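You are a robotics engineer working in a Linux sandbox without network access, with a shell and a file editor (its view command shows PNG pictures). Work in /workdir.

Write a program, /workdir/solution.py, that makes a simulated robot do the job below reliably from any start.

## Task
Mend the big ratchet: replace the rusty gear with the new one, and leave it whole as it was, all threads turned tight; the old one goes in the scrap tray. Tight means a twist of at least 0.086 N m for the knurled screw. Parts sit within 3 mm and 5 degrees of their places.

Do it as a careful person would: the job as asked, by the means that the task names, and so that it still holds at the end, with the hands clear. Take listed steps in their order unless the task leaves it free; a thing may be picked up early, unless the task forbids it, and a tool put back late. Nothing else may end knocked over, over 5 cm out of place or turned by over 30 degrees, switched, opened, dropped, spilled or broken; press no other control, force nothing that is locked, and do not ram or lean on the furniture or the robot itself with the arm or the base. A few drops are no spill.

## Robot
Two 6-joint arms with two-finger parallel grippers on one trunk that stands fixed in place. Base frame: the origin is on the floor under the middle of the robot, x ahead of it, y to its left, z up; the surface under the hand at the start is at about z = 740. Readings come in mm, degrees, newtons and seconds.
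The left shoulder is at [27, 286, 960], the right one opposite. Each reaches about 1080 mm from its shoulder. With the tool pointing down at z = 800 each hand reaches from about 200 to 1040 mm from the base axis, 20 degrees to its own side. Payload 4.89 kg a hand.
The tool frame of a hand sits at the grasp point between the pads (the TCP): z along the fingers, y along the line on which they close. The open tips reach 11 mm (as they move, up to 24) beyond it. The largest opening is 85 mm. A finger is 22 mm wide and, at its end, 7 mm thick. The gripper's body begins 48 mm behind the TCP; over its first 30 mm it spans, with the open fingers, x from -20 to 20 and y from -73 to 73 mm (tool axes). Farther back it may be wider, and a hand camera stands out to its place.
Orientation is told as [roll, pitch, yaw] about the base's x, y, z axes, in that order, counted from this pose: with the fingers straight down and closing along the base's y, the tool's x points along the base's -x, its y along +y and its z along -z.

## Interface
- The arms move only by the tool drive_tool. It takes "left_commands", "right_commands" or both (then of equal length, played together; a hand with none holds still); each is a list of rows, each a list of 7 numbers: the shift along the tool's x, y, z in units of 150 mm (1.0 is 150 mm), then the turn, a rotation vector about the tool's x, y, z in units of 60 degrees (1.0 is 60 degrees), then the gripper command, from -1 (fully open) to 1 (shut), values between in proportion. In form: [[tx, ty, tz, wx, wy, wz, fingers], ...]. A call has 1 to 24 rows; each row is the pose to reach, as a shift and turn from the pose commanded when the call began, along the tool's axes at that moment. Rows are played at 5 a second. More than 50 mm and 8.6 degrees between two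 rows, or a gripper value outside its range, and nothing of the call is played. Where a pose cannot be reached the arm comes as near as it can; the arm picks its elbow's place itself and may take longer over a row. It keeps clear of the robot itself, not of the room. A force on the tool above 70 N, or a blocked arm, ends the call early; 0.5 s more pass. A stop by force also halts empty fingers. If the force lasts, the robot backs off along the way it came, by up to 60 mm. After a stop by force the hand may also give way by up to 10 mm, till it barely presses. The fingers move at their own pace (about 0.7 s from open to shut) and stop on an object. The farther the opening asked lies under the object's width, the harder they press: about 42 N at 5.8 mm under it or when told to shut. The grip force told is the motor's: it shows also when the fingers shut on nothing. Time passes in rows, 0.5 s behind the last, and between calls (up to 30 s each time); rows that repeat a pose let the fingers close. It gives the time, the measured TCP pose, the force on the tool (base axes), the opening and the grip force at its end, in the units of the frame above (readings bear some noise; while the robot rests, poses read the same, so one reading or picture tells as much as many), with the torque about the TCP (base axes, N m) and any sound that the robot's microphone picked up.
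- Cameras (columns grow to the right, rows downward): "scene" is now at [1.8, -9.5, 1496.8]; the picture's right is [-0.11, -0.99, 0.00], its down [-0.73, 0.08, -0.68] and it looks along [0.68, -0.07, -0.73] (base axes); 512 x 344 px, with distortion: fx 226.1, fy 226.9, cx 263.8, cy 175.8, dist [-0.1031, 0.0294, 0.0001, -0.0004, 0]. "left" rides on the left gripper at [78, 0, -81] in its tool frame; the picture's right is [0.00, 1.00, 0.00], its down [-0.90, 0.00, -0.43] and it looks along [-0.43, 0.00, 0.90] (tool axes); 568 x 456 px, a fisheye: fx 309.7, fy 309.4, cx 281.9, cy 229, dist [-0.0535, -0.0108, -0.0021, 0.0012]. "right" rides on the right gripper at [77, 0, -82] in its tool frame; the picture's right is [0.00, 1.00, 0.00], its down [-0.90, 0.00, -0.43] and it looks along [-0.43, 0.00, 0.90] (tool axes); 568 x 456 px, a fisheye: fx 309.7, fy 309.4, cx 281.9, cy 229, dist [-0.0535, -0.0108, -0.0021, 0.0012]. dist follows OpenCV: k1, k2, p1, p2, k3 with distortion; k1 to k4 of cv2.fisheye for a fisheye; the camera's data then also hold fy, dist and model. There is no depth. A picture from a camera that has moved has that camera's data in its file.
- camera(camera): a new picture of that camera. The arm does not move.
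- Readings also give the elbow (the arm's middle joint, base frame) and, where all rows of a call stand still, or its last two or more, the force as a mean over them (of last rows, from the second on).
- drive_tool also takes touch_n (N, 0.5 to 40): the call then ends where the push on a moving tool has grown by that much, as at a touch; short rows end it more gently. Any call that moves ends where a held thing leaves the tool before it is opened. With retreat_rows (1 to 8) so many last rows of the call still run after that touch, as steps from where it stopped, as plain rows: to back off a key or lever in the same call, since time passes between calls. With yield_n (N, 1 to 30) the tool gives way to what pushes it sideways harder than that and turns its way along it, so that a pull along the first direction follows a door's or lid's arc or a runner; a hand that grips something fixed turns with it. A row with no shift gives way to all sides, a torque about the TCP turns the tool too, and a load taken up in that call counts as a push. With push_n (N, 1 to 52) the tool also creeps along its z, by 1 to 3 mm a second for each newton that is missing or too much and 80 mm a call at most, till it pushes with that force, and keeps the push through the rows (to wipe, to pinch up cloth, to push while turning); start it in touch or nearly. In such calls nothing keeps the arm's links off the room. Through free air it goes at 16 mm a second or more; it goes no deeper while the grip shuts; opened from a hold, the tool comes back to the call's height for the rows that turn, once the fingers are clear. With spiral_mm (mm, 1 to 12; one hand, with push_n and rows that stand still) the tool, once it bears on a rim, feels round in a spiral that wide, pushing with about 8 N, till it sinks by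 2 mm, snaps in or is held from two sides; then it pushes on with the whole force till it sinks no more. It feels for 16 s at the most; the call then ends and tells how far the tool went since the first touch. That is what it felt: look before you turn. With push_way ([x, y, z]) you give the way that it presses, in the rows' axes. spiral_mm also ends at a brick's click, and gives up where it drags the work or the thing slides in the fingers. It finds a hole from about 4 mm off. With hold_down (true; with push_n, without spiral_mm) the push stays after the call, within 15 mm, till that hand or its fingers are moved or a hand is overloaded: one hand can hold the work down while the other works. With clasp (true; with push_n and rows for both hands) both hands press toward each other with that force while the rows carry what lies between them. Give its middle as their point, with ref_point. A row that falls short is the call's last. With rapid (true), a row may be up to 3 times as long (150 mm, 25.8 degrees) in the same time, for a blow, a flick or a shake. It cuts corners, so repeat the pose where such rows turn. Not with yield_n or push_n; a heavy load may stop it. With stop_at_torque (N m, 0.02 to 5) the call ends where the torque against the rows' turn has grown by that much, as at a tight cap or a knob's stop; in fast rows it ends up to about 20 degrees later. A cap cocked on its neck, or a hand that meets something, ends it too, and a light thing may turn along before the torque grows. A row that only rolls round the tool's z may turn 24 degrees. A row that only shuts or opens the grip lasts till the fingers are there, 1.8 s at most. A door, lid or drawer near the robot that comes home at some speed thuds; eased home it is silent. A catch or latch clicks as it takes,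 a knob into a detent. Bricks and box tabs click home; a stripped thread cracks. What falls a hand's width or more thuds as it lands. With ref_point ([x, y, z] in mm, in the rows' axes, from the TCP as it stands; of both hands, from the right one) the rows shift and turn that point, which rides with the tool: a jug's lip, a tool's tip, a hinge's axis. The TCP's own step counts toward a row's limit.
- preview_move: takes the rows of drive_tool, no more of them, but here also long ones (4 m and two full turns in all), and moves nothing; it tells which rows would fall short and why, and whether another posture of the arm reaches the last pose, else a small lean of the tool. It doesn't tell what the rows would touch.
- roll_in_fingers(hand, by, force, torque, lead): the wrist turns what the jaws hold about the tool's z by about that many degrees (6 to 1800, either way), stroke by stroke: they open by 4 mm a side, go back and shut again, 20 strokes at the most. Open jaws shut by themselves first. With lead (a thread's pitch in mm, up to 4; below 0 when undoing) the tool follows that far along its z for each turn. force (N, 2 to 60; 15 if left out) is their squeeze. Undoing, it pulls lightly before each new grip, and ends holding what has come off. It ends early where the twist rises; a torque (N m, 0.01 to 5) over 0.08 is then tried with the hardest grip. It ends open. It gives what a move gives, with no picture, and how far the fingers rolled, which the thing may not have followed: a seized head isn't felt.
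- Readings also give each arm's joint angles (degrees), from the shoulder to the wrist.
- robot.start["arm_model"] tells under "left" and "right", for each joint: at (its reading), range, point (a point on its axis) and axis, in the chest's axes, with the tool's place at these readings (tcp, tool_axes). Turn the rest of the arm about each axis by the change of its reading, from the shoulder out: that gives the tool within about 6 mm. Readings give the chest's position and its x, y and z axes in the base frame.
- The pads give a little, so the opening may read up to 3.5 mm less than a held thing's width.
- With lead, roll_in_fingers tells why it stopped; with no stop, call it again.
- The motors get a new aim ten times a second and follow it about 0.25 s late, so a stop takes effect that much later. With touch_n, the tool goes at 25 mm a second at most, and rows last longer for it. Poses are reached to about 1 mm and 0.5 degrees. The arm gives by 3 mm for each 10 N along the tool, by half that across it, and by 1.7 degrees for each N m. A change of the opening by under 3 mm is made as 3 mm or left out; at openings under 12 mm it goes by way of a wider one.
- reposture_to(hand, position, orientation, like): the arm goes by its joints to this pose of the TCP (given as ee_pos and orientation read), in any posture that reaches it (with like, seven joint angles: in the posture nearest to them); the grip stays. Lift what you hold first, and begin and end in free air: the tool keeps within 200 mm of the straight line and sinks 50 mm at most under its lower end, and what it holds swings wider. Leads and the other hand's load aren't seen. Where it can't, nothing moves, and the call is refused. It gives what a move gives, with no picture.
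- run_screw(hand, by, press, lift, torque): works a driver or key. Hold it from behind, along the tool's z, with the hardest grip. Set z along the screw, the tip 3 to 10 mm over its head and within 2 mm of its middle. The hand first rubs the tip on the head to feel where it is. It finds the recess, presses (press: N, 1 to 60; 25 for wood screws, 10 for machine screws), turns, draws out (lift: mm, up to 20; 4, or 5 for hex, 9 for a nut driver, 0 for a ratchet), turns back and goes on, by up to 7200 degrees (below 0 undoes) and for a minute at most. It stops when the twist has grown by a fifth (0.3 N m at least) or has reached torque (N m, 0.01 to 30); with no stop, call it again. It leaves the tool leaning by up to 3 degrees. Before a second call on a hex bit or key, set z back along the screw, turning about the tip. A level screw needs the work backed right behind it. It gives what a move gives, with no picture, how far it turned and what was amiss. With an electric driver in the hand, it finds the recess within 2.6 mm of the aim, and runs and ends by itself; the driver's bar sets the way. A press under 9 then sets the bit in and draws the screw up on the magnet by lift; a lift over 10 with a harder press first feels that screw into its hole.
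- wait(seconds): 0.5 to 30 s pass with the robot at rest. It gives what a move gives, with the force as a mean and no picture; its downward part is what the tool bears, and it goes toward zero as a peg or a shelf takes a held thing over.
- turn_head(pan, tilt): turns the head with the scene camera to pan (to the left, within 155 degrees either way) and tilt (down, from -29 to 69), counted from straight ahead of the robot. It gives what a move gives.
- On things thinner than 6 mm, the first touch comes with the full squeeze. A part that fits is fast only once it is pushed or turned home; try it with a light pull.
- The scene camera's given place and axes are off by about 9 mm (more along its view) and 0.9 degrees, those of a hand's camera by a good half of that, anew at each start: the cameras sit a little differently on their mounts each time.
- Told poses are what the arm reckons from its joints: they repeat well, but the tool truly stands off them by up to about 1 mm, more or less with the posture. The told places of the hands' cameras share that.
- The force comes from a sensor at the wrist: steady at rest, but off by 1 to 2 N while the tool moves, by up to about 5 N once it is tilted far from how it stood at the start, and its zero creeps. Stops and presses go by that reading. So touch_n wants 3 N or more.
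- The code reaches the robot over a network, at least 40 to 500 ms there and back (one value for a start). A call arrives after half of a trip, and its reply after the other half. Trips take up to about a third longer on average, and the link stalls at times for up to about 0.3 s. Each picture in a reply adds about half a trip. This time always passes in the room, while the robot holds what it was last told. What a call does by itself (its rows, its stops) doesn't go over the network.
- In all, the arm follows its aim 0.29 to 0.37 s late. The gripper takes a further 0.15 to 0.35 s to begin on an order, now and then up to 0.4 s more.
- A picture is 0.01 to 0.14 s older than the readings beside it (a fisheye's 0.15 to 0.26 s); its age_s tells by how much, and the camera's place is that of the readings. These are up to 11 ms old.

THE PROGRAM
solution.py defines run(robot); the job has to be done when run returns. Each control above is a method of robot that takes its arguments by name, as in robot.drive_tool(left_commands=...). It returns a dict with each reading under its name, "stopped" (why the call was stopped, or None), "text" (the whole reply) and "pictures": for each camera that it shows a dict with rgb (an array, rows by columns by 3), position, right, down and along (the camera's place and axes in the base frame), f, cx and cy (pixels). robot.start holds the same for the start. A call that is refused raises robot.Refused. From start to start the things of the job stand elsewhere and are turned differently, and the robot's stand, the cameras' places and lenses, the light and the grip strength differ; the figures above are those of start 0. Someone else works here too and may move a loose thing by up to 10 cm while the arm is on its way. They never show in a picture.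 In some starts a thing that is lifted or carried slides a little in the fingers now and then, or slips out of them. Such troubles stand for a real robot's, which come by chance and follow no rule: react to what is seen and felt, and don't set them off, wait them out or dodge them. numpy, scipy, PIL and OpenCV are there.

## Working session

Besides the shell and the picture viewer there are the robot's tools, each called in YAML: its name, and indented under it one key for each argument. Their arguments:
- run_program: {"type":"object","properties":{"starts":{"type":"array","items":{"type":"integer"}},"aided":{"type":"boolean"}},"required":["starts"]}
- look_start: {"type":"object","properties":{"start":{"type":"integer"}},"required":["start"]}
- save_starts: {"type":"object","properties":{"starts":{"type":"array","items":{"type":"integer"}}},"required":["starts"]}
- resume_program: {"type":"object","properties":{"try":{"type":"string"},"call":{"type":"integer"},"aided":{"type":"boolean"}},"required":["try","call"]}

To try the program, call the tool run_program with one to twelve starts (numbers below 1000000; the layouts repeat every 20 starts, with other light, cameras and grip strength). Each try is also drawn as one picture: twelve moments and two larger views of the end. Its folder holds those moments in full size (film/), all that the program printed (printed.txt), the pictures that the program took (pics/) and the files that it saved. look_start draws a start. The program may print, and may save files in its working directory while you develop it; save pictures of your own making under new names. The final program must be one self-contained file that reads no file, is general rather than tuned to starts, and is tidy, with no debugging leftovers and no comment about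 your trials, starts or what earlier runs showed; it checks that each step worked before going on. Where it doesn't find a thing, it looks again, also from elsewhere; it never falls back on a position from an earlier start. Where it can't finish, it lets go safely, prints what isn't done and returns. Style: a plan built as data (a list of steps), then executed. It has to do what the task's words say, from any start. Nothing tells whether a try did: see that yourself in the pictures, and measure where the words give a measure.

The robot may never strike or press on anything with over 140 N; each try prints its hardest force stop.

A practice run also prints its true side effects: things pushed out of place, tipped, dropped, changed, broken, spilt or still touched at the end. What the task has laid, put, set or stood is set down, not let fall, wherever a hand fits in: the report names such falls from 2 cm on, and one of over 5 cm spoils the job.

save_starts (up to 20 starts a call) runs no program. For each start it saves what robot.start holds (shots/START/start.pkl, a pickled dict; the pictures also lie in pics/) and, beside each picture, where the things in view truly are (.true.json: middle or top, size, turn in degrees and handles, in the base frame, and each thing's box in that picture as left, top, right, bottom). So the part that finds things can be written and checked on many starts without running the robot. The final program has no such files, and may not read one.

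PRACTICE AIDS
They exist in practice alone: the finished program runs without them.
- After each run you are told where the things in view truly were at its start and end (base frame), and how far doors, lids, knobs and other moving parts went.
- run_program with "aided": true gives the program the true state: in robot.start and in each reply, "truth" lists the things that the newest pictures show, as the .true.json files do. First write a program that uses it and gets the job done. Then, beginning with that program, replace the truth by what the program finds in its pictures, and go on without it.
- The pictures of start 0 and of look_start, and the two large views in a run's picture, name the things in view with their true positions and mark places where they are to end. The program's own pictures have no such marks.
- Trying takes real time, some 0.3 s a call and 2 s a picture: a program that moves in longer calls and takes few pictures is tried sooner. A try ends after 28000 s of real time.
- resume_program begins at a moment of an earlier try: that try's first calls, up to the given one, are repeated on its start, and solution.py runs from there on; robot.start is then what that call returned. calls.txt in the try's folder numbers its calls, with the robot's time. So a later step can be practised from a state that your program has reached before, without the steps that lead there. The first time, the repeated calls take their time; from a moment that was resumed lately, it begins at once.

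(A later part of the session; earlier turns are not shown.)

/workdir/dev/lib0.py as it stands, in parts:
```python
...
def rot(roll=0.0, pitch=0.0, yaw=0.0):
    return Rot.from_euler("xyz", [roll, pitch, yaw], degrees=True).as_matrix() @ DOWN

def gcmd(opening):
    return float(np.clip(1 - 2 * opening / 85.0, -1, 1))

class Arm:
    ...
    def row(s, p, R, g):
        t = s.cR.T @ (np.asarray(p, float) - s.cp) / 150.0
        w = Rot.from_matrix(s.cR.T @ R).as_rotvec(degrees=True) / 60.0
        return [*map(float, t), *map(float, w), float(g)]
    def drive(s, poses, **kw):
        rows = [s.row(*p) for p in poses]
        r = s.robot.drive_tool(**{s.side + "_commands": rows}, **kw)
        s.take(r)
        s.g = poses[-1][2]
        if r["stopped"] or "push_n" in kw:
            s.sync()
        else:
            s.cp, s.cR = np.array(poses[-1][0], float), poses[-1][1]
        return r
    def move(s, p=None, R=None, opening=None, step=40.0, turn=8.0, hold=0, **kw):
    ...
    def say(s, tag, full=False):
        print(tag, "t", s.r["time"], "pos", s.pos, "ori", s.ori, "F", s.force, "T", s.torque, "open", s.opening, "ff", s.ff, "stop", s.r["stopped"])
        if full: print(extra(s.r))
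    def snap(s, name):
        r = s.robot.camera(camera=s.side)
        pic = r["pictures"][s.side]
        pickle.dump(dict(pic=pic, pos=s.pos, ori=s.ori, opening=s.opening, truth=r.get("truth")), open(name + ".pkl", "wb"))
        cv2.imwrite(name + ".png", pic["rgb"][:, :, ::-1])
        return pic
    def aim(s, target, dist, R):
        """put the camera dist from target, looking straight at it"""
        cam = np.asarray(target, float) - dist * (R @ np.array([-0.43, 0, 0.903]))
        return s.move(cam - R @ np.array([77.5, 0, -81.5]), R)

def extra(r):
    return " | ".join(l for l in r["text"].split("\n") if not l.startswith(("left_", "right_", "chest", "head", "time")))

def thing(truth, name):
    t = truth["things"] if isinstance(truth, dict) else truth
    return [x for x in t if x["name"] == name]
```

View /workdir/pics/m.png

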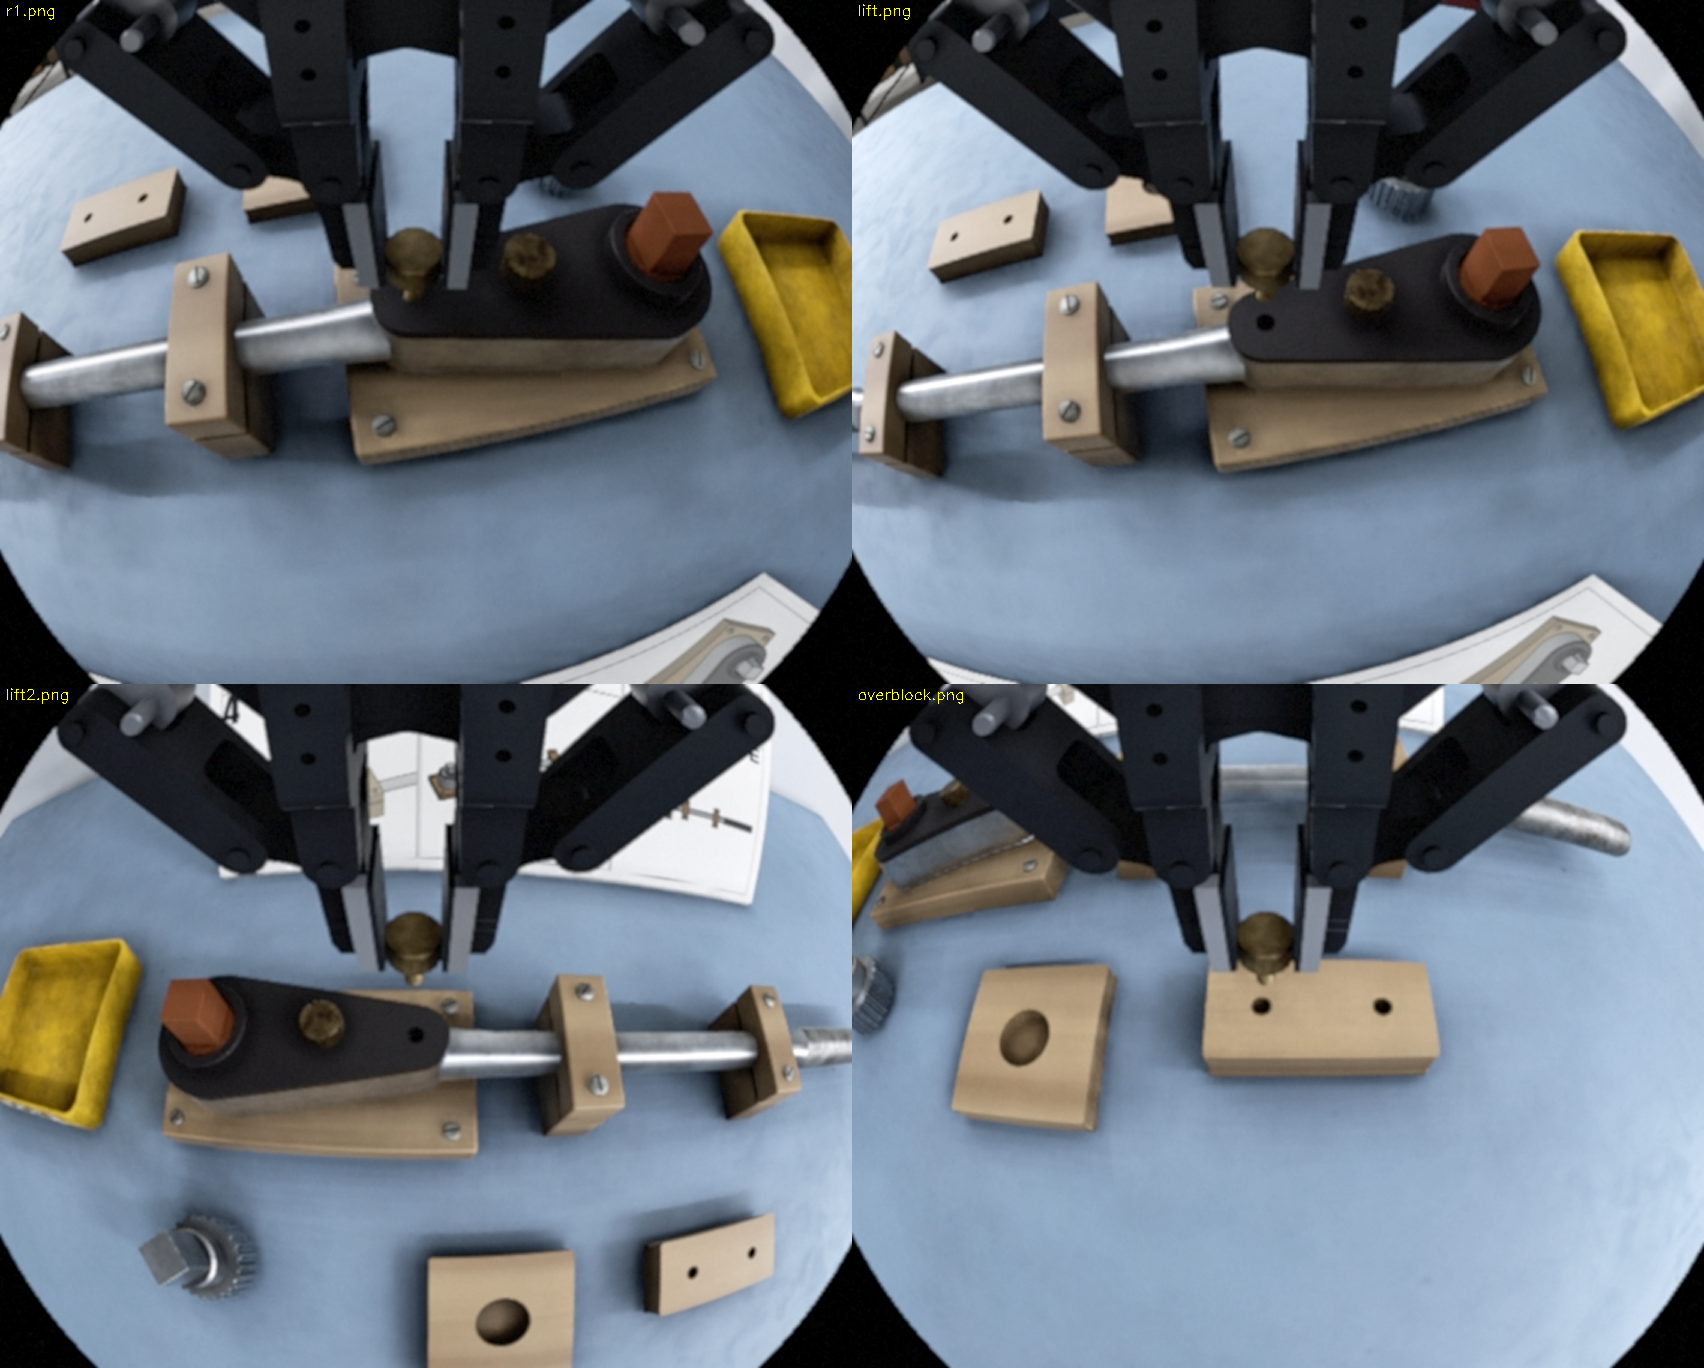

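```bash
cd /workdir/dev; cat > vis0.py <<'EOF'
import numpy as np, cv2, pickle
from scipy.spatial.transform import Rotation as Rot
class View:
    def __init__(s, pic, mount=None):
        s.pic = pic; s.rgb = pic["rgb"]
        A = np.array([pic["right"], pic["down"], pic["along"]], float).T
        u, _, vt = np.linalg.svd(A); s.A0 = u @ vt
        s.p0 = np.array(pic["position"], float)
        s.k = np.array(pic["dist"], float); s.fish = pic["model"] == "fisheye"
        s.f = np.array([pic["f"], pic["fy"]]); s.c = np.array([pic["cx"], pic["cy"]])
        s.set(np.zeros(6) if mount is None else mount)
    def set(s, m):
        s.p = s.p0 + s.A0 @ m[:3]
        s.A = s.A0 @ Rot.from_rotvec(m[3:], degrees=True).as_matrix()
        return s
    def project(s, P):
        q = (np.asarray(P, float) - s.p) @ s.A
        r = np.maximum(np.hypot(q[..., 0], q[..., 1]), 1e-9)
        k = s.k
        if s.fish:
            th = np.arctan2(r, q[..., 2]); t2 = th * th
            d = th * (1 + t2 * (k[0] + t2 * (k[1] + t2 * (k[2] + t2 * k[3]))))
        else:
            th = r / np.maximum(q[..., 2], 1e-6); t2 = th * th
            d = th * (1 + t2 * (k[0] + t2 * (k[1] + t2 * k[4])))
        return q[..., :2] * (d / r)[..., None] * s.f + s.c
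    def ray(s, uv):
        m = (np.asarray(uv, float) - s.c) / s.f
        d = np.maximum(np.linalg.norm(m, axis=-1), 1e-9); th = d.copy(); k = s.k
        for _ in range(15):
            t2 = th * th
            th = d / (1 + t2 * (k[0] + t2 * (k[1] + t2 * ((k[2] + t2 * k[3]) if s.fish else k[4]))))
        if not s.fish: th = np.arctan(th)
        q = np.concatenate([m * (np.sin(th) / d)[..., None], np.cos(th)[..., None]], -1)
        return q @ s.A.T
    def at(s, uv, z):
        d = s.ray(uv)
        return s.p + d * ((z - s.p[2]) / d[..., 2])[..., None]
    def ortho(s, c, z, hx, hy, res):
        """as seen by the robot: up = +x, left = +y"""
        xs = c[0] + np.arange(hx, -hx - 1e-6, -res); ys = c[1] + np.arange(hy, -hy - 1e-6, -res)
        X, Y = np.meshgrid(xs, ys, indexing="ij")
        uv = s.project(np.stack([X, Y, np.full_like(X, z)], -1)).astype(np.float32)
        return cv2.remap(s.rgb, uv[..., 0], uv[..., 1], cv2.INTER_CUBIC)
def load(f, m=None):
    d = pickle.load(open(f, "rb")); v = View(d["pic"], m); v.d = d; return v
def save(name, im, gamma=0.7):
    cv2.imwrite("/workdir/pics/" + name, (255 * (im[:, :, ::-1] / 255.) ** gamma).astype(np.uint8))
EOF
cat > t1.py <<'EOF'
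from vis0 import *
from scipy.optimize import least_squares
import glob
fs=glob.glob('../runs/003_start4/head?.pkl')+glob.glob('../runs/003_start4/blocks0.pkl')+glob.glob('../runs/004_start4/*.pkl')+glob.glob('../runs/005_start4/*.pkl')+['../runs/003_start4/new1.pkl']
obs=[]
for f in fs:
    v=load(f)
    g=cv2.GaussianBlur(v.rgb.mean(2).astype(np.float32),(0,0),0.8)
    for j,y in enumerate((-268,-312)):
        uv=v.project([565,y,760])
        if not(20<uv[0]<548 and 20<uv[1]<436): continue
        u0,v0=uv.round().astype(int); w=11
        p=g[v0-w:v0+w+1,u0-w:u0+w+1]
        i,k=np.unravel_index(p.argmin(),p.shape); u0+=k-w; v0+=i-w
        p=g[v0-w:v0+w+1,u0-w:u0+w+1]
        m=(p<(np.median(p)+p.min())/2).astype(np.uint8)
        n,l,st,ce=cv2.connectedComponentsWithStats(m)
        c=ce[l[w,w]]+[u0-w,v0-w]
        print(f,j,uv.round(1),c.round(1),st[l[w,w]],v.at(c,760).round(1))
        if st[l[w,w],4]<150: obs.append((v,j,c))
def res(x):
    return np.concatenate([v.set(x[:6]).project([565,-290+(1-2*j)*x[6],760])-c for v,j,c in obs]+[x[:3]/30,x[3:6]/3])
r=least_squares(res,[0,0,0,0,0,0,22.],loss='soft_l1');print(r.x.round(2),res(r.x).round(1))
np.save('m4.npy',r.x[:6])
EOF
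python3 t1.py
```

```text
../runs/003_start4/head1.pkl 0 [72.  98.9] [80.8 98.5] [ 9  9  5  6 21] [ 567.4 -255.8  760. ]
../runs/003_start4/head1.pkl 1 [ 42.7 108.8] [ 51. 108.] [ 9  9  5  5 15] [ 567.5 -297.6  760. ]
../runs/003_start4/head0.pkl 0 [41.5 75.1] [51.2 73.8] [ 9  8  5  7 25] [ 567.7 -255.2  760. ]
../runs/003_start4/blocks0.pkl 0 [216.5 236.4] [225.8 232.5] [ 6  8 11 10 88] [ 562.5 -262.3  760. ]
../runs/003_start4/blocks0.pkl 1 [148.2 236. ] [158.5 232.2] [ 7  7 10  9 64] [ 562.4 -304.3  760. ]
../runs/004_start4/above.pkl 0 [71.9 65.7] [83.1 64.8] [ 8  7  7  9 42] [ 567.4 -257.3  760. ]
../runs/004_start4/above.pkl 1 [33.6 82.4] [43.6 81.1] [ 9  8  4  7 25] [ 567.8 -299.   760. ]
../runs/004_start4/r1.pkl 0 [49.8 68.1] [61.3 66.9] [ 9  7  6  9 42] [ 567.8 -256.9  760. ]
../runs/004_start4/at.pkl 0 [48.5 67.1] [60.3 65.9] [ 9  7  6  9 43] [ 567.8 -256.7  760. ]
../runs/005_start4/lift2.pkl 0 [95.5 63.4] [105.6  62.9] [ 8  8  6  7 35] [ 567.1 -258.2  760. ]
../runs/005_start4/lift2.pkl 1 [56.7 77.2] [66.2 76.2] [ 9  8  5  7 24] [ 567.3 -300.1  760. ]
../runs/005_start4/overblock.pkl 0 [285.9 245.1] [294.3 240.5] [  8   7  12  10 102] [ 562.3 -263.7  760. ]
../runs/005_start4/overblock.pkl 1 [202.7 244.7] [213.6 240.4] [  7   7  12  11 101] [ 562.3 -305.7  760. ]
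../runs/005_start4/r1.pkl 0 [470.2 327.3] [472.1 323.4] [ 9  9  5  6 21] [ 569.4 -268.9  760. ]
../runs/005_start4/r1.pkl 1 [507.3 313.6] [508.8 310.1] [ 9  9  5  5 17] [ 569.  -312.4  760. ]
../runs/005_start4/lift.pkl 0 [461.3 312.5] [463.4 309.2] [ 8  9  6  5 20] [ 568.5 -269.6  760. ]
../runs/005_start4/lift.pkl 1 [497.7 300.5] [499.1 297.8] [ 9  9  5  5 17] [ 568. -313.  760.]
../runs/005_start4/r0.pkl 0 [472.8 331.4] [474.6 327.8] [ 9  9  6  5 20] [ 569.  -268.9  760. ]
../runs/005_start4/r0.pkl 1 [510. 317.] [511.2 313.9] [ 9  9  5  5 17] [ 568.7 -312.2  760. ]
[-3.11  2.93 -5.78  0.26 -0.5  -0.13 22.  ] [ 0.  -0.3 -0.1 -0.3 -0.2  0.2  0.4 -0.   0.3 -0.  -0.2  0.2 -0.1 -0.1
  0.2 -0.1 -0.  -0.2  0.   0.4 -0.   0.2 -0.1  0.  -0.3 -0.2  0.1  0.2
 -0.2  0.3  0.   0.1 -0.  -0.   0.1 -0.3 -0.  -0.1 -0.1  0.1 -0.2  0.1
 -0.2 -0. ]
```

```bash
cd /workdir/dev; cat > t2.py <<'EOF'
from vis0 import *
m=np.load('m4.npy')
def grid(im,c,hx,hy,res):
    im=im.copy()
    for x in range(-100,101,10):
        r=int(round((hx-x)/res))
        if 0<=r<im.shape[0]: im[r,::6]=(0,255,0) if x else (255,0,0)
    for y in range(-200,201,10):
        k=int(round((hy-y)/res))
        if 0<=k<im.shape[1]: im[::6,k]=(0,255,0) if y%50 else (255,0,0)
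    return im
ims=[]
for f,z in [('003_start4/head1',797),('003_start4/head0',797),('003_start4/head2',797),('005_start4/lift2',797),('003_start4/head0',804),('003_start4/head2',804)]:
    v=load('../runs/'+f+'.pkl',m)
    ims.append(grid(v.ortho([680,-90],z,45,90,0.2),0,45,90,0.2))
save('m.png',np.vstack([np.hstack(ims[i:i+2]) for i in (0,2,4)]),0.55)
EOF
python3 t2.py
```

```text
(no output)
```

View /workdir/pics/m.png

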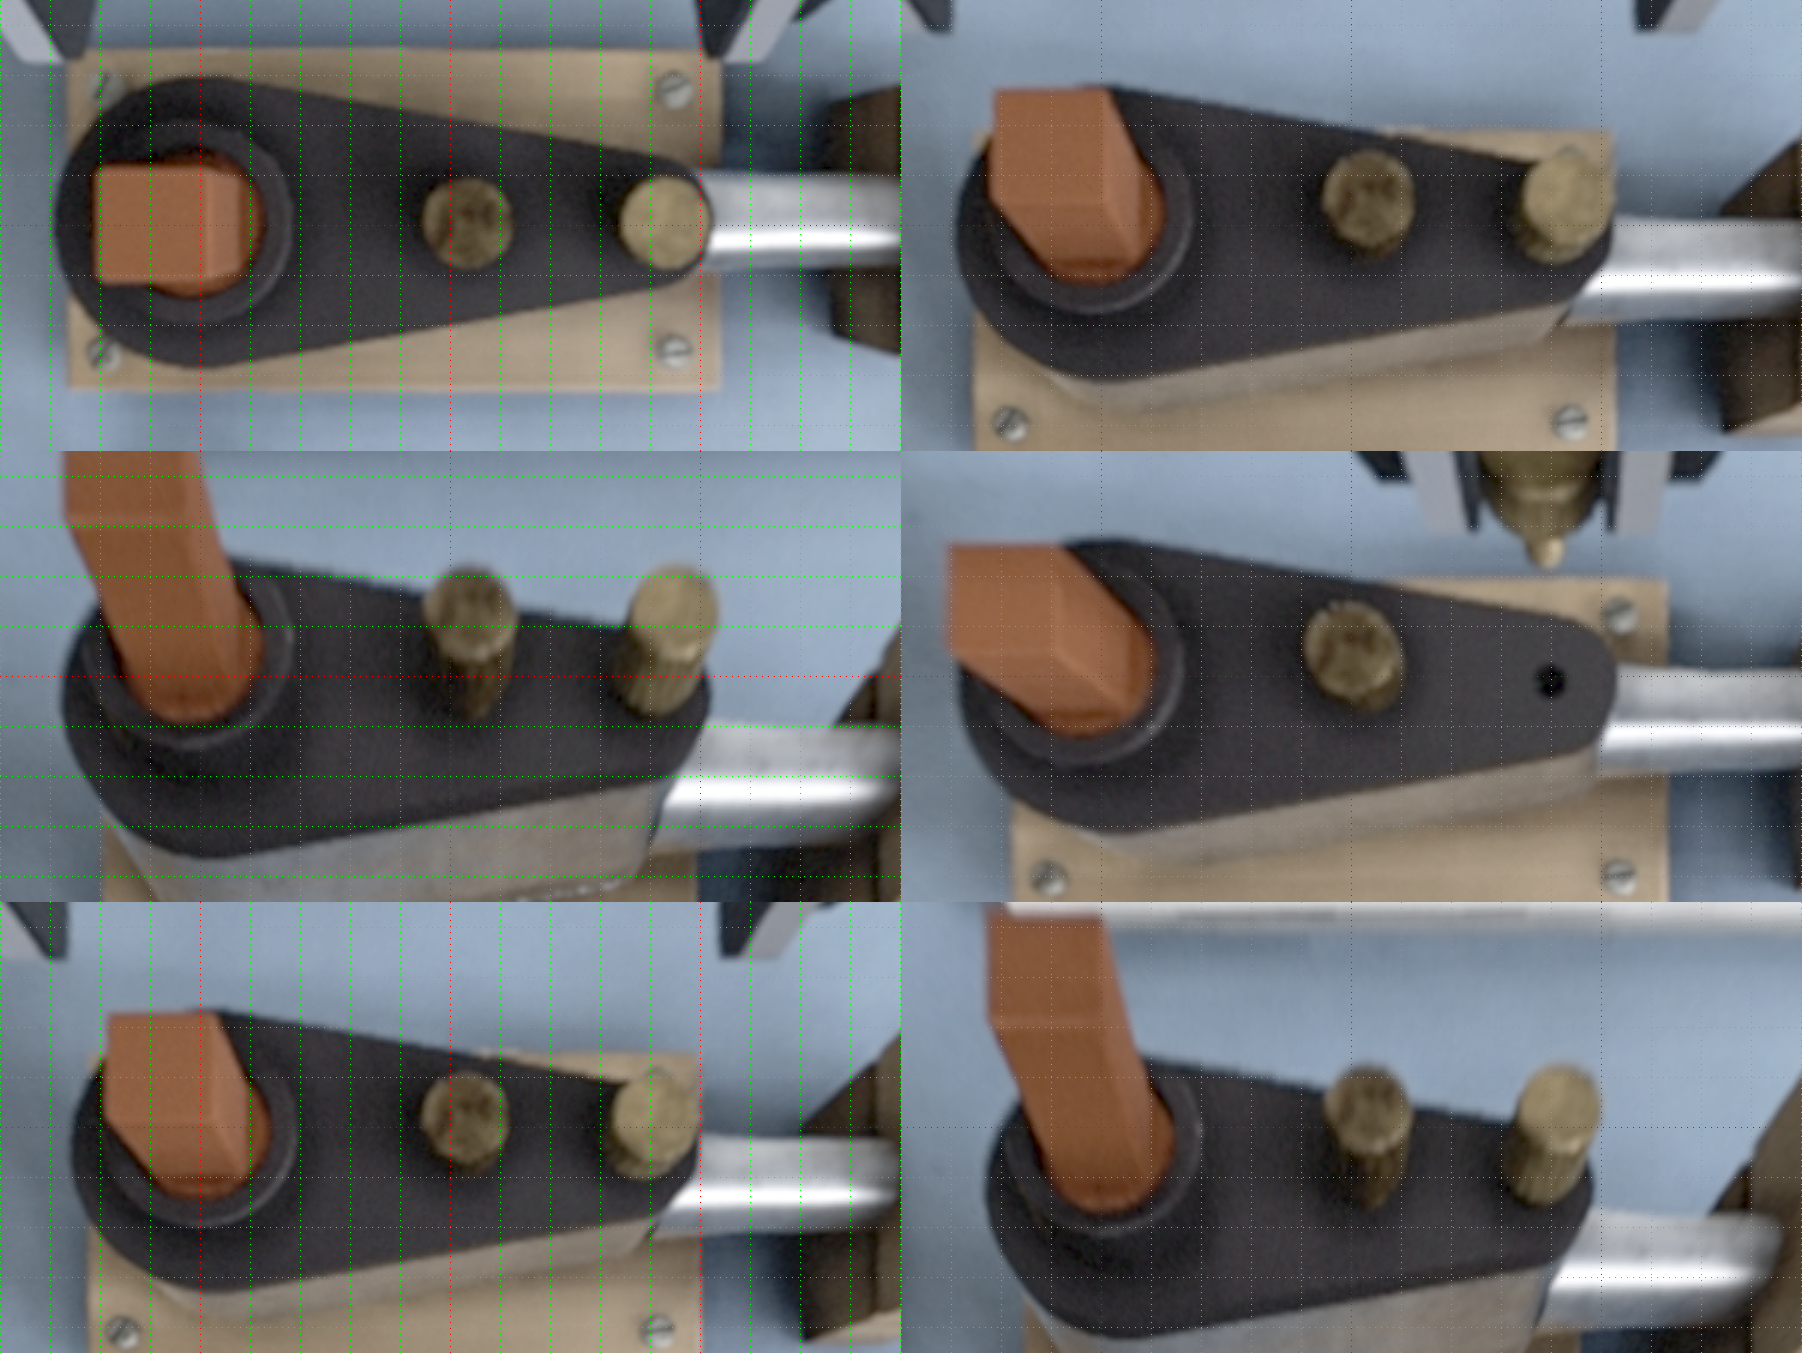

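```bash
cd /workdir/dev; cat >> lib0.py <<'EOF'

def tr(a, *names):
    t = a.r.get("truth")
    for n in names:
        for x in thing(t, n): print("     ", n, x["centre"], x["yaw"], x["tilt"], x["foot_top_z"])
EOF
cat > e4.py <<'EOF'
def run(robot):
    a = Arm(robot, "right"); a.g = gcmd(10)
    a.move([565, -268, 806], rot(), hold=2); a.say("over"); a.snap("over"); tr(a, "knurled screw")
    a.move([565, -268, 786], step=2, touch_n=4); a.say("down"); tr(a, "knurled screw", "screw block")
    a.move(opening=28, hold=3); a.say("open"); tr(a, "knurled screw", "screw block")
    a.move([565, -268, 860]); a.snap("parked")
    S = np.array([680, -93, 0.])
    a.move(S + [0, 0, 860], rot(0, 0, -140), turn=8)
    a.move(S + [0, 0, 821], step=10); a.say("at")
    z = 821
    for k in range(8):
        a.move(opening=10, hold=2); a.say("grip")
        n = 12
        a.drive([(S + [0, 0, z + 0.8 * i / n], rot(0, 0, -140 + 23.5 * i), a.g) for i in range(1, n + 1)]); a.say("turned")
        z += 0.8
        if k >= 4:
            a.move(S + [0, 0, z + 1.5]); a.say("pull"); tr(a, "knurled screw")
            if a.force[2] > -2: break
            a.move(S + [0, 0, z])
        a.move(opening=25, hold=2); a.say("open"); tr(a, "knurled screw")
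        a.drive([(S + [0, 0, z], rot(0, 0, 142 - 23.5 * i), a.g) for i in range(1, n + 1)])
    a.move(a.cp + [0, 0, 25], step=6); a.say("lift"); a.snap("lift"); tr(a, "knurled screw")
EOF
sed -i 's/w = Rot.from_matrix(s.cR.T @ R).as_rotvec(degrees=True) \/ 60.0/w = Rot.from_matrix(s.cR.T @ R).as_rotvec(degrees=True)\n        n = np.linalg.norm(w)\n        if n > 1e-6 and np.linalg.norm(w - s.lastw) > 180: w = w * (1 - 360 \/ n)\n        s.lastw = w; w = w \/ 60.0/; s/        rows = \[s.row(\*p) for p in poses\]/        s.lastw = np.zeros(3); rows = [s.row(*p) for p in poses]/' lib0.py
cat lib0.py e4.py > ../solution.py
```

```text
(no output)
```

resume_program:
  try: "005_start4"
  call: 50
  aided: true

```text
start 4: the program ran to its end; ended at 312 s after 41 calls; force stops 0; side effects: ra screw0 is still touched; picture: runs/006_start4/film.png
truly, at the start (base frame, mm): new gear middle [579.0, -31.0, 771.0], turned 129.0 degrees; ratchet cover middle [680.0, -77.0, 797.0], turned -90.0 degrees; knurled screw middle [680.0, -93.0, 796.0], turned -90.0 degrees; knurled screw middle [680.0, -130.0, 796.0], turned -90.0 degrees; rusty gear middle [680.0, -40.0, 794.0], turned -90.0 degrees; scrap top [698.0, 128.0, 744.0], turned -92.0 degrees; scrap tray middle [698.0, 128.0, 756.0], turned -92.0 degrees; screw block middle [565.0, -290.0, 750.0], turned -90.0 degrees; leaflet middle [921.0, -196.0, 873.0], turned -90.0 degrees; gear block middle [555.0, -170.0, 746.0], turned -90.0 degrees
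truly, at the end (base frame, mm): new gear middle [579.0, -31.0, 771.0], turned 129.0 degrees; ratchet cover middle [680.0, -77.0, 797.0], turned -90.0 degrees; knurled screw middle [679.0, -93.0, 828.0], turned 79.0 degrees; knurled screw middle [565.0, -268.0, 761.0], turned -90.0 degrees; rusty gear middle [680.0, -40.0, 794.0], turned -90.0 degrees; scrap top [698.0, 128.0, 744.0], turned -92.0 degrees; gear block middle [555.0, -170.0, 746.0], turned -90.0 degrees; scrap tray middle [698.0, 128.0, 756.0], turned -92.0 degrees; screw block middle [565.0, -290.0, 750.0], turned -90.0 degrees; leaflet middle [921.0, -196.0, 873.0], turned -90.0 degrees
01] open 25.7 ff 0.2 stop None
      knurled screw [680.0, -93.0, 800.0] -44.0 0 [787.0, 812.0]
      knurled screw [565.0, -268.0, 761.0] -90.0 0 [749.0, 774.0]
grip t 282.0 pos [679.5 -93.2 824.8] ori [0.1, 0.4, -139.9] F [ 0.6 -0.6  0. ] T [-0.05 -0.01 -0.03] open 16.7 ff 23.0 stop None
turned t 285.1 pos [679.6 -93.2 825.4] ori [-0.2, 0.2, 142.1] F [ 3.2  0.1 -0.4] T [-0.05  0.01 -0.03] open 16.7 ff 23.2 stop None
pull t 286.1 pos [679.6 -93.1 825.4] ori [-0.2, 0.3, 142.2] F [ 4.   0.4 -2.3] T [-0.06  0.02  0.  ] open 16.7 ff 23.2 stop None
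      knurled screw [680.0, -93.0, 800.0] -124.0 0 [788.0, 813.0]
      knurled screw [565.0, -268.0, 761.0] -90.0 0 [749.0, 774.0]
open t 288.8 pos [678.7 -92.9 825.6] ori [-0.2, 0.3, 142.2] F [-0.1 -0.1 -0.2] T [ 0.02 -0.02 -0.01] open 24.8 ff 0.2 stop None
      knurled screw [680.0, -93.0, 800.0] -124.0 0 [788.0, 813.0]
      knurled screw [565.0, -268.0, 761.0] -90.0 0 [749.0, 774.0]
grip t 293.7 pos [679.2 -93.4 825.9] ori [0.2, 0.2, -139.8] F [ 1.9 -2.   0.1] T [-0.01  0.   -0.02] open 16.7 ff 22.6 stop None
turned t 296.9 pos [679.5 -92.6 826.7] ori [-0.2, 0.2, 142.1] F [-0.2 -1.   0.9] T [ 0.06  0.05 -0.04] open 16.7 ff 22.3 stop None
pull t 297.8 pos [679.5 -92.6 826.7] ori [-0.2, 0.2, 142.1] F [ 0.2 -0.1 -2.7] T [ 0.02  0.01 -0.02] open 16.7 ff 22.7 stop None
      knurled screw [680.0, -93.0, 801.0] 159.0 0 [789.0, 814.0]
      knurled screw [565.0, -268.0, 761.0] -90.0 0 [749.0, 774.0]
open t 300.6 pos [679.5 -92.6 826.7] ori [-0.2, 0.2, 142.1] F [-0.1  0.   0.2] T [ 0.01 -0.01 -0.02] open 25.7 ff 0.1 stop None
      knurled screw [680.0, -93.0, 801.0] 159.0 0 [789.0, 814.0]
      knurled screw [565.0, -268.0, 761.0] -90.0 0 [749.0, 774.0]
grip t 305.8 pos [679.9 -92.9 826.5] ori [0.2, 0.3, -140.1] F [ 1.6 -2.   0.3] T [ 0.   -0.01 -0.03] open 16.7 ff 22.9 stop None
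turned t 308.9 pos [679.6 -92.8 827.1] ori [-0.2, 0.2, 142.0] F [ 1.4 -1.  -0.1] T [ 0.05  0.02 -0.02] open 16.7 ff 23.1 stop None
pull t 309.8 pos [679.6 -93.  827.9] ori [-0.2, 0.1, 142.0] F [ 0.8 -0.1  0. ] T [ 0.01  0.05 -0.02] open 16.7 ff 23.0 stop None
      knurled screw [680.0, -93.0, 803.0] 79.0 0 [790.0, 815.0]
      knurled screw [565.0, -268.0, 761.0] -90.0 0 [749.0, 774.0]
lift t 311.6 pos [679.  -92.8 853.4] ori [-0.2, 0.1, 142.0] F [ 0.  -0.2 -0.3] T [ 0.05  0.01 -0.03] open 16.7 ff 23.3 stop None
      knurled screw [679.0, -93.0, 828.0] 79.0 0 [816.0, 841.0]
      knurled screw [565.0, -268.0, 761.0] -90.0 0 [749.0, 774.0]
```

```bash
cd /workdir/runs; cat $(ls -d * | tail -1)/printed.txt | cut -c1-170
```

```text
over t 228.3 pos [ 564.6 -268.2  806.6] ori [0.0, 0.1, 0.0] F [0.3 0.2 0.3] T [-0.02  0.02 -0.01] open 16.7 ff 22.2 stop None
      knurled screw [680.0, -93.0, 796.0] -90.0 0 [784.0, 809.0]
      knurled screw [564.0, -268.0, 777.0] -90.0 1 [765.0, 790.0]
down t 231.1 pos [ 565.3 -267.9  790.9] ori [0.0, 0.1, 0.0] F [0.1 0.3 0.5] T [ 0.    0.01 -0.01] open 16.7 ff 23.0 stop stopped in row 10 (right hand): the force on the 
      knurled screw [680.0, -93.0, 796.0] -90.0 0 [784.0, 809.0]
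      knurled screw [565.0, -268.0, 762.0] -90.0 1 [749.0, 774.0]
      screw block [565.0, -290.0, 750.0] -90.0 0 [740.0, 760.0]
open t 233.1 pos [ 565.3 -267.9  790.9] ori [0.0, 0.1, 0.0] F [-0.2  0.1  0.2] T [ 0.   -0.04  0.  ] open 27.6 ff 0.0 stop None
      knurled screw [680.0, -93.0, 796.0] -90.0 0 [784.0, 809.0]
      knurled screw [565.0, -268.0, 761.0] -90.0 0 [749.0, 774.0]
      screw block [565.0, -290.0, 750.0] -90.0 0 [740.0, 760.0]
at t 240.4 pos [679.  -92.7 821.3] ori [0.0, 0.3, -140.0] F [ 0.  -0.2  0.8] T [0.03 0.   0.  ] open 27.6 ff 0.1 stop None
grip t 242.3 pos [679.4 -93.3 821.4] ori [0.1, 0.3, -140.0] F [ 1.9 -2.   0.6] T [-0.03 -0.01  0.  ] open 16.7 ff 22.4 stop None
turned t 245.5 pos [679.5 -92.9 822. ] ori [-0.3, 0.1, 142.4] F [ 3.3 -0.3  0.4] T [-0.05 -0.03 -0.03] open 16.7 ff 23.2 stop None
open t 247.2 pos [679.3 -92.8 822. ] ori [-0.3, 0.2, 142.0] F [-0.2  0.   0.4] T [ 0.02 -0.03 -0.02] open 25.7 ff 0.0 stop None
      knurled screw [680.0, -93.0, 797.0] -169.0 0 [785.0, 810.0]
      knurled screw [565.0, -268.0, 761.0] -90.0 0 [749.0, 774.0]
grip t 252.4 pos [679.6 -93.1 822.2] ori [0.2, 0.3, -140.1] F [ 0.8 -1.3  0.1] T [ 0.02 -0.04 -0.02] open 16.7 ff 22.4 stop None
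turned t 255.5 pos [679.8 -93.1 823. ] ori [-0.3, 0.2, 141.9] F [ 3.7 -0.6 -0.3] T [-0.06  0.   -0.03] open 16.7 ff 22.3 stop None
open t 257.3 pos [678.9 -93.  823. ] ori [-0.3, 0.2, 142.0] F [ 0.   0.1 -0.2] T [-0.01  0.   -0.01] open 25.7 ff 0.0 stop None
      knurled screw [680.0, -93.0, 798.0] 113.0 0 [786.0, 811.0]
      knurled screw [565.0, -268.0, 761.0] -90.0 0 [749.0, 774.0]
grip t 262.1 pos [679.3 -93.4 823.1] ori [0.3, 0.2, -140.1] F [ 1.3 -1.8  0.1] T [-0.02 -0.02 -0.02] open 16.7 ff 22.4 stop None
turned t 265.3 pos [679.3 -92.8 823.8] ori [-0.3, 0.0, 142.1] F [ 0.3 -0.9  0.3] T [-0.06  0.05 -0.03] open 16.7 ff 23.0 stop None
open t 267.0 pos [679.3 -92.8 823.8] ori [-0.2, 0.0, 142.1] F [ 0.2 -0.1  0. ] T [ 0.01  0.04 -0.01] open 24.8 ff 0.2 stop None
      knurled screw [680.0, -93.0, 799.0] 34.0 0 [786.0, 811.0]
      knurled screw [565.0, -268.0, 761.0] -90.0 0 [749.0, 774.0]
grip t 272.0 pos [679.2 -93.2 824.1] ori [0.4, 0.1, -139.8] F [ 1.9 -1.6 -0.1] T [-0.02  0.05 -0.02] open 16.7 ff 22.7 stop None
turned t 275.1 pos [679.3 -92.9 824.9] ori [-0.2, 0.1, 142.1] F [ 0.6 -1.4 -0.1] T [ 0.02  0.   -0.03] open 16.7 ff 22.4 stop None
open t 277.1 pos [679.3 -92.9 824.9] ori [-0.3, 0.1, 142.1] F [ 0.1  0.  -0.3] T [ 0.01  0.02 -0.01] open 25.7 ff 0.2 stop None
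      knurled screw [680.0, -93.0, 800.0] -44.0 0 [787.0, 812.0]
      knurled screw [565.0, -268.0, 761.0] -90.0 0 [749.0, 774.0]
grip t 282.0 pos [679.5 -93.2 824.8] ori [0.1, 0.4, -139.9] F [ 0.6 -0.6  0. ] T [-0.05 -0.01 -0.03] open 16.7 ff 23.0 stop None
turned t 285.1 pos [679.6 -93.2 825.4] ori [-0.2, 0.2, 142.1] F [ 3.2  0.1 -0.4] T [-0.05  0.01 -0.03] open 16.7 ff 23.2 stop None
pull t 286.1 pos [679.6 -93.1 825.4] ori [-0.2, 0.3, 142.2] F [ 4.   0.4 -2.3] T [-0.06  0.02  0.  ] open 16.7 ff 23.2 stop None
      knurled screw [680.0, -93.0, 800.0] -124.0 0 [788.0, 813.0]
      knurled screw [565.0, -268.0, 761.0] -90.0 0 [749.0, 774.0]
open t 288.8 pos [678.7 -92.9 825.6] ori [-0.2, 0.3, 142.2] F [-0.1 -0.1 -0.2] T [ 0.02 -0.02 -0.01] open 24.8 ff 0.2 stop None
      knurled screw [680.0, -93.0, 800.0] -124.0 0 [788.0, 813.0]
      knurled screw [565.0, -268.0, 761.0] -90.0 0 [749.0, 774.0]
grip t 293.7 pos [679.2 -93.4 825.9] ori [0.2, 0.2, -139.8] F [ 1.9 -2.   0.1] T [-0.01  0.   -0.02] open 16.7 ff 22.6 stop None
turned t 296.9 pos [679.5 -92.6 826.7] ori [-0.2, 0.2, 142.1] F [-0.2 -1.   0.9] T [ 0.06  0.05 -0.04] open 16.7 ff 22.3 stop None
pull t 297.8 pos [679.5 -92.6 826.7] ori [-0.2, 0.2, 142.1] F [ 0.2 -0.1 -2.7] T [ 0.02  0.01 -0.02] open 16.7 ff 22.7 stop None
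      knurled screw [680.0, -93.0, 801.0] 159.0 0 [789.0, 814.0]
      knurled screw [565.0, -268.0, 761.0] -90.0 0 [749.0, 774.0]
open t 300.6 pos [679.5 -92.6 826.7] ori [-0.2, 0.2, 142.1] F [-0.1  0.   0.2] T [ 0.01 -0.01 -0.02] open 25.7 ff 0.1 stop None
      knurled screw [680.0, -93.0, 801.0] 159.0 0 [789.0, 814.0]
      knurled screw [565.0, -268.0, 761.0] -90.0 0 [749.0, 774.0]
grip t 305.8 pos [679.9 -92.9 826.5] ori [0.2, 0.3, -140.1] F [ 1.6 -2.   0.3] T [ 0.   -0.01 -0.03] open 16.7 ff 22.9 stop None
turned t 308.9 pos [679.6 -92.8 827.1] ori [-0.2, 0.2, 142.0] F [ 1.4 -1.  -0.1] T [ 0.05  0.02 -0.02] open 16.7 ff 23.1 stop None
pull t 309.8 pos [679.6 -93.  827.9] ori [-0.2, 0.1, 142.0] F [ 0.8 -0.1  0. ] T [ 0.01  0.05 -0.02] open 16.7 ff 23.0 stop None
      knurled screw [680.0, -93.0, 803.0] 79.0 0 [790.0, 815.0]
      knurled screw [565.0, -268.0, 761.0] -90.0 0 [749.0, 774.0]
lift t 311.6 pos [679.  -92.8 853.4] ori [-0.2, 0.1, 142.0] F [ 0.  -0.2 -0.3] T [ 0.05  0.01 -0.03] open 16.7 ff 23.3 stop None
      knurled screw [679.0, -93.0, 828.0] 79.0 0 [816.0, 841.0]
      knurled screw [565.0, -268.0, 761.0] -90.0 0 [749.0, 774.0]
```

```bash
cd /workdir/dev; cat > e5.py <<'EOF'
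def run(robot):
    a = Arm(robot, "right"); a.g = gcmd(10)
    a.move(opening=0, hold=3); a.say("shut")
    a.move([680, -93, 870], rot(0, 0, 70)); a.move([565, -312, 870], rot())
    a.move([565, -312, 804], rot(), step=20, hold=2); a.say("over"); a.snap("over"); tr(a, "knurled screw")
    a.move([565, -312, 783], step=2, touch_n=4); a.say("down"); tr(a, "knurled screw", "screw block")
    a.move(opening=28, hold=3); a.say("open"); tr(a, "knurled screw", "screw block")
    a.move([565, -312, 860]); a.snap("parked")
    G = np.array([680, -40, 0.])
    a.move([565, -200, 880]); a.move(G + [0, 0, 880], opening=55); a.snap("noscrews")
    a.move(G + [0, 0, 825], step=15)
    a.move(G + [0, 0, 810], step=2, touch_n=4); a.say("touch plate")
    a.move(G + [0, 0, a.pos[2] + 3.5]); a.say("up")
    a.move(opening=0, hold=4); a.say("grip"); a.snap("grip"); tr(a, "ratchet cover")
    for dz in (3, 5, 10, 20):
        a.move(a.cp + [0, 0, dz], step=3, hold=2); a.say("lift"); tr(a, "ratchet cover", "rusty gear")
    a.move(G + [0, 0, 880]); a.snap("held"); print(extra(robot.wait(seconds=1)), robot.wait(seconds=1)["right_mean force"])
    P = np.array([450, -100, 0.])
    a.move(P + [0, 0, 880]); a.move(P + [0, 0, 780]); a.snap("held2")
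    a.move(P + [0, 0, 755], step=2, touch_n=4); a.say("down"); tr(a, "ratchet cover")
    a.move(opening=55, hold=3); a.say("open"); tr(a, "ratchet cover")
    a.move(P + [0, 0, 830]); a.snap("cover_down"); tr(a, "ratchet cover")
    a.move(P + [0, 0, 880], opening=85)
    a.aim(G + [0, -25, 790], 150, rot(0, 25.5, 0)); a.say("v"); a.snap("in1")
    a.aim(G + [0, -25, 790], 160, rot(0, 0, 0)); a.say("v"); a.snap("in0")
    a.move([600, -300, 950], rot())
    b = Arm(robot, "left")
    b.move(G + [0, 0, 900], rot(), opening=45); b.snap("left0")
    b.move(G + [0, 0, 832], step=20); b.say("at")
    b.move(opening=0, hold=4); b.say("grip"); tr(b, "rusty gear")
    for dz in (3, 5, 10, 20):
        b.move(b.cp + [0, 0, dz], step=3, hold=2); b.say("lift"); tr(b, "rusty gear")
    b.move(G + [0, 0, 890]); b.snap("left1"); print(robot.wait(seconds=1)["left_mean force"])
    T = np.array([698, 128, 0.])
    b.move(T + [0, 0, 890]); b.move(T + [0, 0, 825]); b.snap("left2")
    b.move(T + [0, 0, 800], step=2, touch_n=4); b.say("down"); tr(b, "rusty gear")
    b.move(opening=45, hold=3); b.move(T + [0, 0, 900]); b.snap("left3"); tr(b, "rusty gear")
    b.move([600, 300, 1000])
    a.move([600, -100, 950], rot())
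    a.aim(G + [0, -15, 790], 130, rot(0, 25.5, 0)); a.say("v"); a.snap("em1")
    a.aim(G + [0, -15, 790], 140, rot(0, 0, 0)); a.say("v"); a.snap("em0")
    a.aim(G + [0, -15, 790], 140, rot(0, 0, -90)); a.say("v"); a.snap("em2")
    a.move([600, -100, 900], rot())
EOF
cat lib0.py e5.py > ../solution.py
```

```text
(no output)
```

resume_program:
  try: "006_start4"
  call: 91
  aided: true

```text
start 4: the program ran to its end; ended at 407 s after 65 calls; force stops 0; side effects: none; picture: runs/007_start4/film.png
truly, at the start (base frame, mm): new gear middle [579.0, -31.0, 771.0], turned 129.0 degrees; ratchet cover middle [680.0, -77.0, 797.0], turned -90.0 degrees; knurled screw middle [680.0, -93.0, 796.0], turned -90.0 degrees; knurled screw middle [680.0, -130.0, 796.0], turned -90.0 degrees; rusty gear middle [680.0, -40.0, 794.0], turned -90.0 degrees; scrap top [698.0, 128.0, 744.0], turned -92.0 degrees; scrap tray middle [698.0, 128.0, 756.0], turned -92.0 degrees; screw block middle [565.0, -290.0, 750.0], turned -90.0 degrees; leaflet middle [921.0, -196.0, 873.0], turned -90.0 degrees; gear block middle [555.0, -170.0, 746.0], turned -90.0 degrees
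truly, at the end (base frame, mm): new gear middle [579.0, -31.0, 771.0], turned 129.0 degrees; ratchet cover middle [450.0, -137.0, 747.0], turned -90.0 degrees; knurled screw middle [566.0, -312.0, 761.0], turned -63.0 degrees; knurled screw middle [565.0, -268.0, 761.0], turned -90.0 degrees; rusty gear middle [698.0, 128.0, 775.0], turned -90.0 degrees; scrap top [698.0, 128.0, 744.0], turned -92.0 degrees; gear block middle [555.0, -170.0, 746.0], turned -90.0 degrees; screw block middle [565.0, -290.0, 750.0], turned -90.0 degrees; scrap tray middle [698.0, 128.0, 756.0], turned -92.0 degrees; leaflet middle [921.0, -196.0, 873.0], turned -90.0 degrees
ked; the commanded pose now lies on the row's line, as far along as the tool got
      ratchet cover [450.0, -137.0, 747.0] -90.0 0 [740.0, 754.0]
open t 357.4 pos [ 449.8 -100.7  767.9] ori [0.0, -0.1, -0.1] F [ 0.  -0.2  0.2] T [ 0.04  0.   -0.01] open 55.2 ff 0.0 stop None
      ratchet cover [450.0, -137.0, 747.0] -90.0 0 [740.0, 754.0]
      ratchet cover [450.0, -137.0, 747.0] -90.0 0 [740.0, 754.0]
v t 362.7 pos [715.2 -63.4 832.4] ori [-0.1, 25.7, 0.1] F [-1.6 -0.3  0.5] T [ 0.04 -0.22  0.  ] open 85.2 ff 0.0 stop None
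v t 364.7 pos [688.8 -64.  852.6] ori [0.1, 0.0, 0.1] F [-0.1  0.2 -0.2] T [-0.01 -0.01 -0.02] open 85.2 ff 0.2 stop None
at t 371.1 pos [680.2 -39.9 831.7] ori [0.0, 0.0, 0.0] F [0.3 0.  0.7] T [0.03 0.09 0.  ] open 45.3 ff 0.0 stop None
grip t 373.5 pos [680.2 -39.8 831.8] ori [0.0, 0.0, 0.0] F [0.3 0.5 0.8] T [ 0.05  0.12 -0.01] open 18.9 ff 36.5 stop None
      rusty gear [680.0, -40.0, 795.0] -90.0 0 [763.0, 826.0]
lift t 374.8 pos [680.  -40.  833.5] ori [0.0, 0.0, 0.0] F [ 0.3 -0.8 -3.1] T [0.13 0.07 0.01] open 18.9 ff 37.2 stop None
      rusty gear [680.0, -40.0, 796.0] -90.0 0 [765.0, 828.0]
lift t 376.4 pos [680.5 -40.  840.2] ori [0.0, 0.0, 0.0] F [-0.2 -0.5 -3. ] T [ 0.11  0.01 -0.02] open 18.9 ff 36.8 stop None
      rusty gear [680.0, -40.0, 803.0] -90.0 0 [771.0, 834.0]
lift t 378.3 pos [680.6 -39.7 850.1] ori [0.0, 0.0, 0.0] F [-0.5  0.  -3.1] T [ 0.02 -0.05 -0.02] open 18.9 ff 37.2 stop None
      rusty gear [680.0, -40.0, 813.0] -90.0 0 [782.0, 845.0]
lift t 380.9 pos [680.4 -39.6 869.5] ori [0.0, 0.0, 0.0] F [ 0.2  0.1 -2.8] T [-0.01  0.06  0.  ] open 18.9 ff 36.6 stop None
      rusty gear [680.0, -40.0, 832.0] -90.0 0 [801.0, 864.0]
[-0.06, -0.43, -2.92]
down t 389.2 pos [698.2 128.4 812.7] ori [0.0, 0.0, 0.0] F [-0.2 -0.2 -1.6] T [ 0.03 -0.03 -0.02] open 18.9 ff 37.1 stop stopped in row 9 (left hand): the force on the tool changed by as much as was asked; the commanded pose now lies on the row's line, as far along as the tool got
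      rusty gear [698.0, 128.0, 775.0] -90.0 0 [744.0, 807.0]
      rusty gear [698.0, 128.0, 775.0] -90.0 0 [744.0, 807.0]
v t 398.5 pos [714.8 -53.9 812.7] ori [0.1, 25.6, 0.3] F [-1.1 -0.7  0.3] T [ 0.07 -0.15 -0.02] open 85.2 ff 0.1 stop None
v t 400.3 pos [696.7 -54.3 834.7] ori [0.2, 0.0, 0.3] F [ 0.3 -0.1 -0.5] T [ 0.02  0.05 -0.02] open 85.2 ff 0.2 stop None
v t 403.7 pos [680.1 -71.1 834.9] ori [0.1, 0.1, -89.9] F [0.1 0.1 0. ] T [ 0.01  0.03 -0.01] open 85.2 ff 0.0 stop None
```

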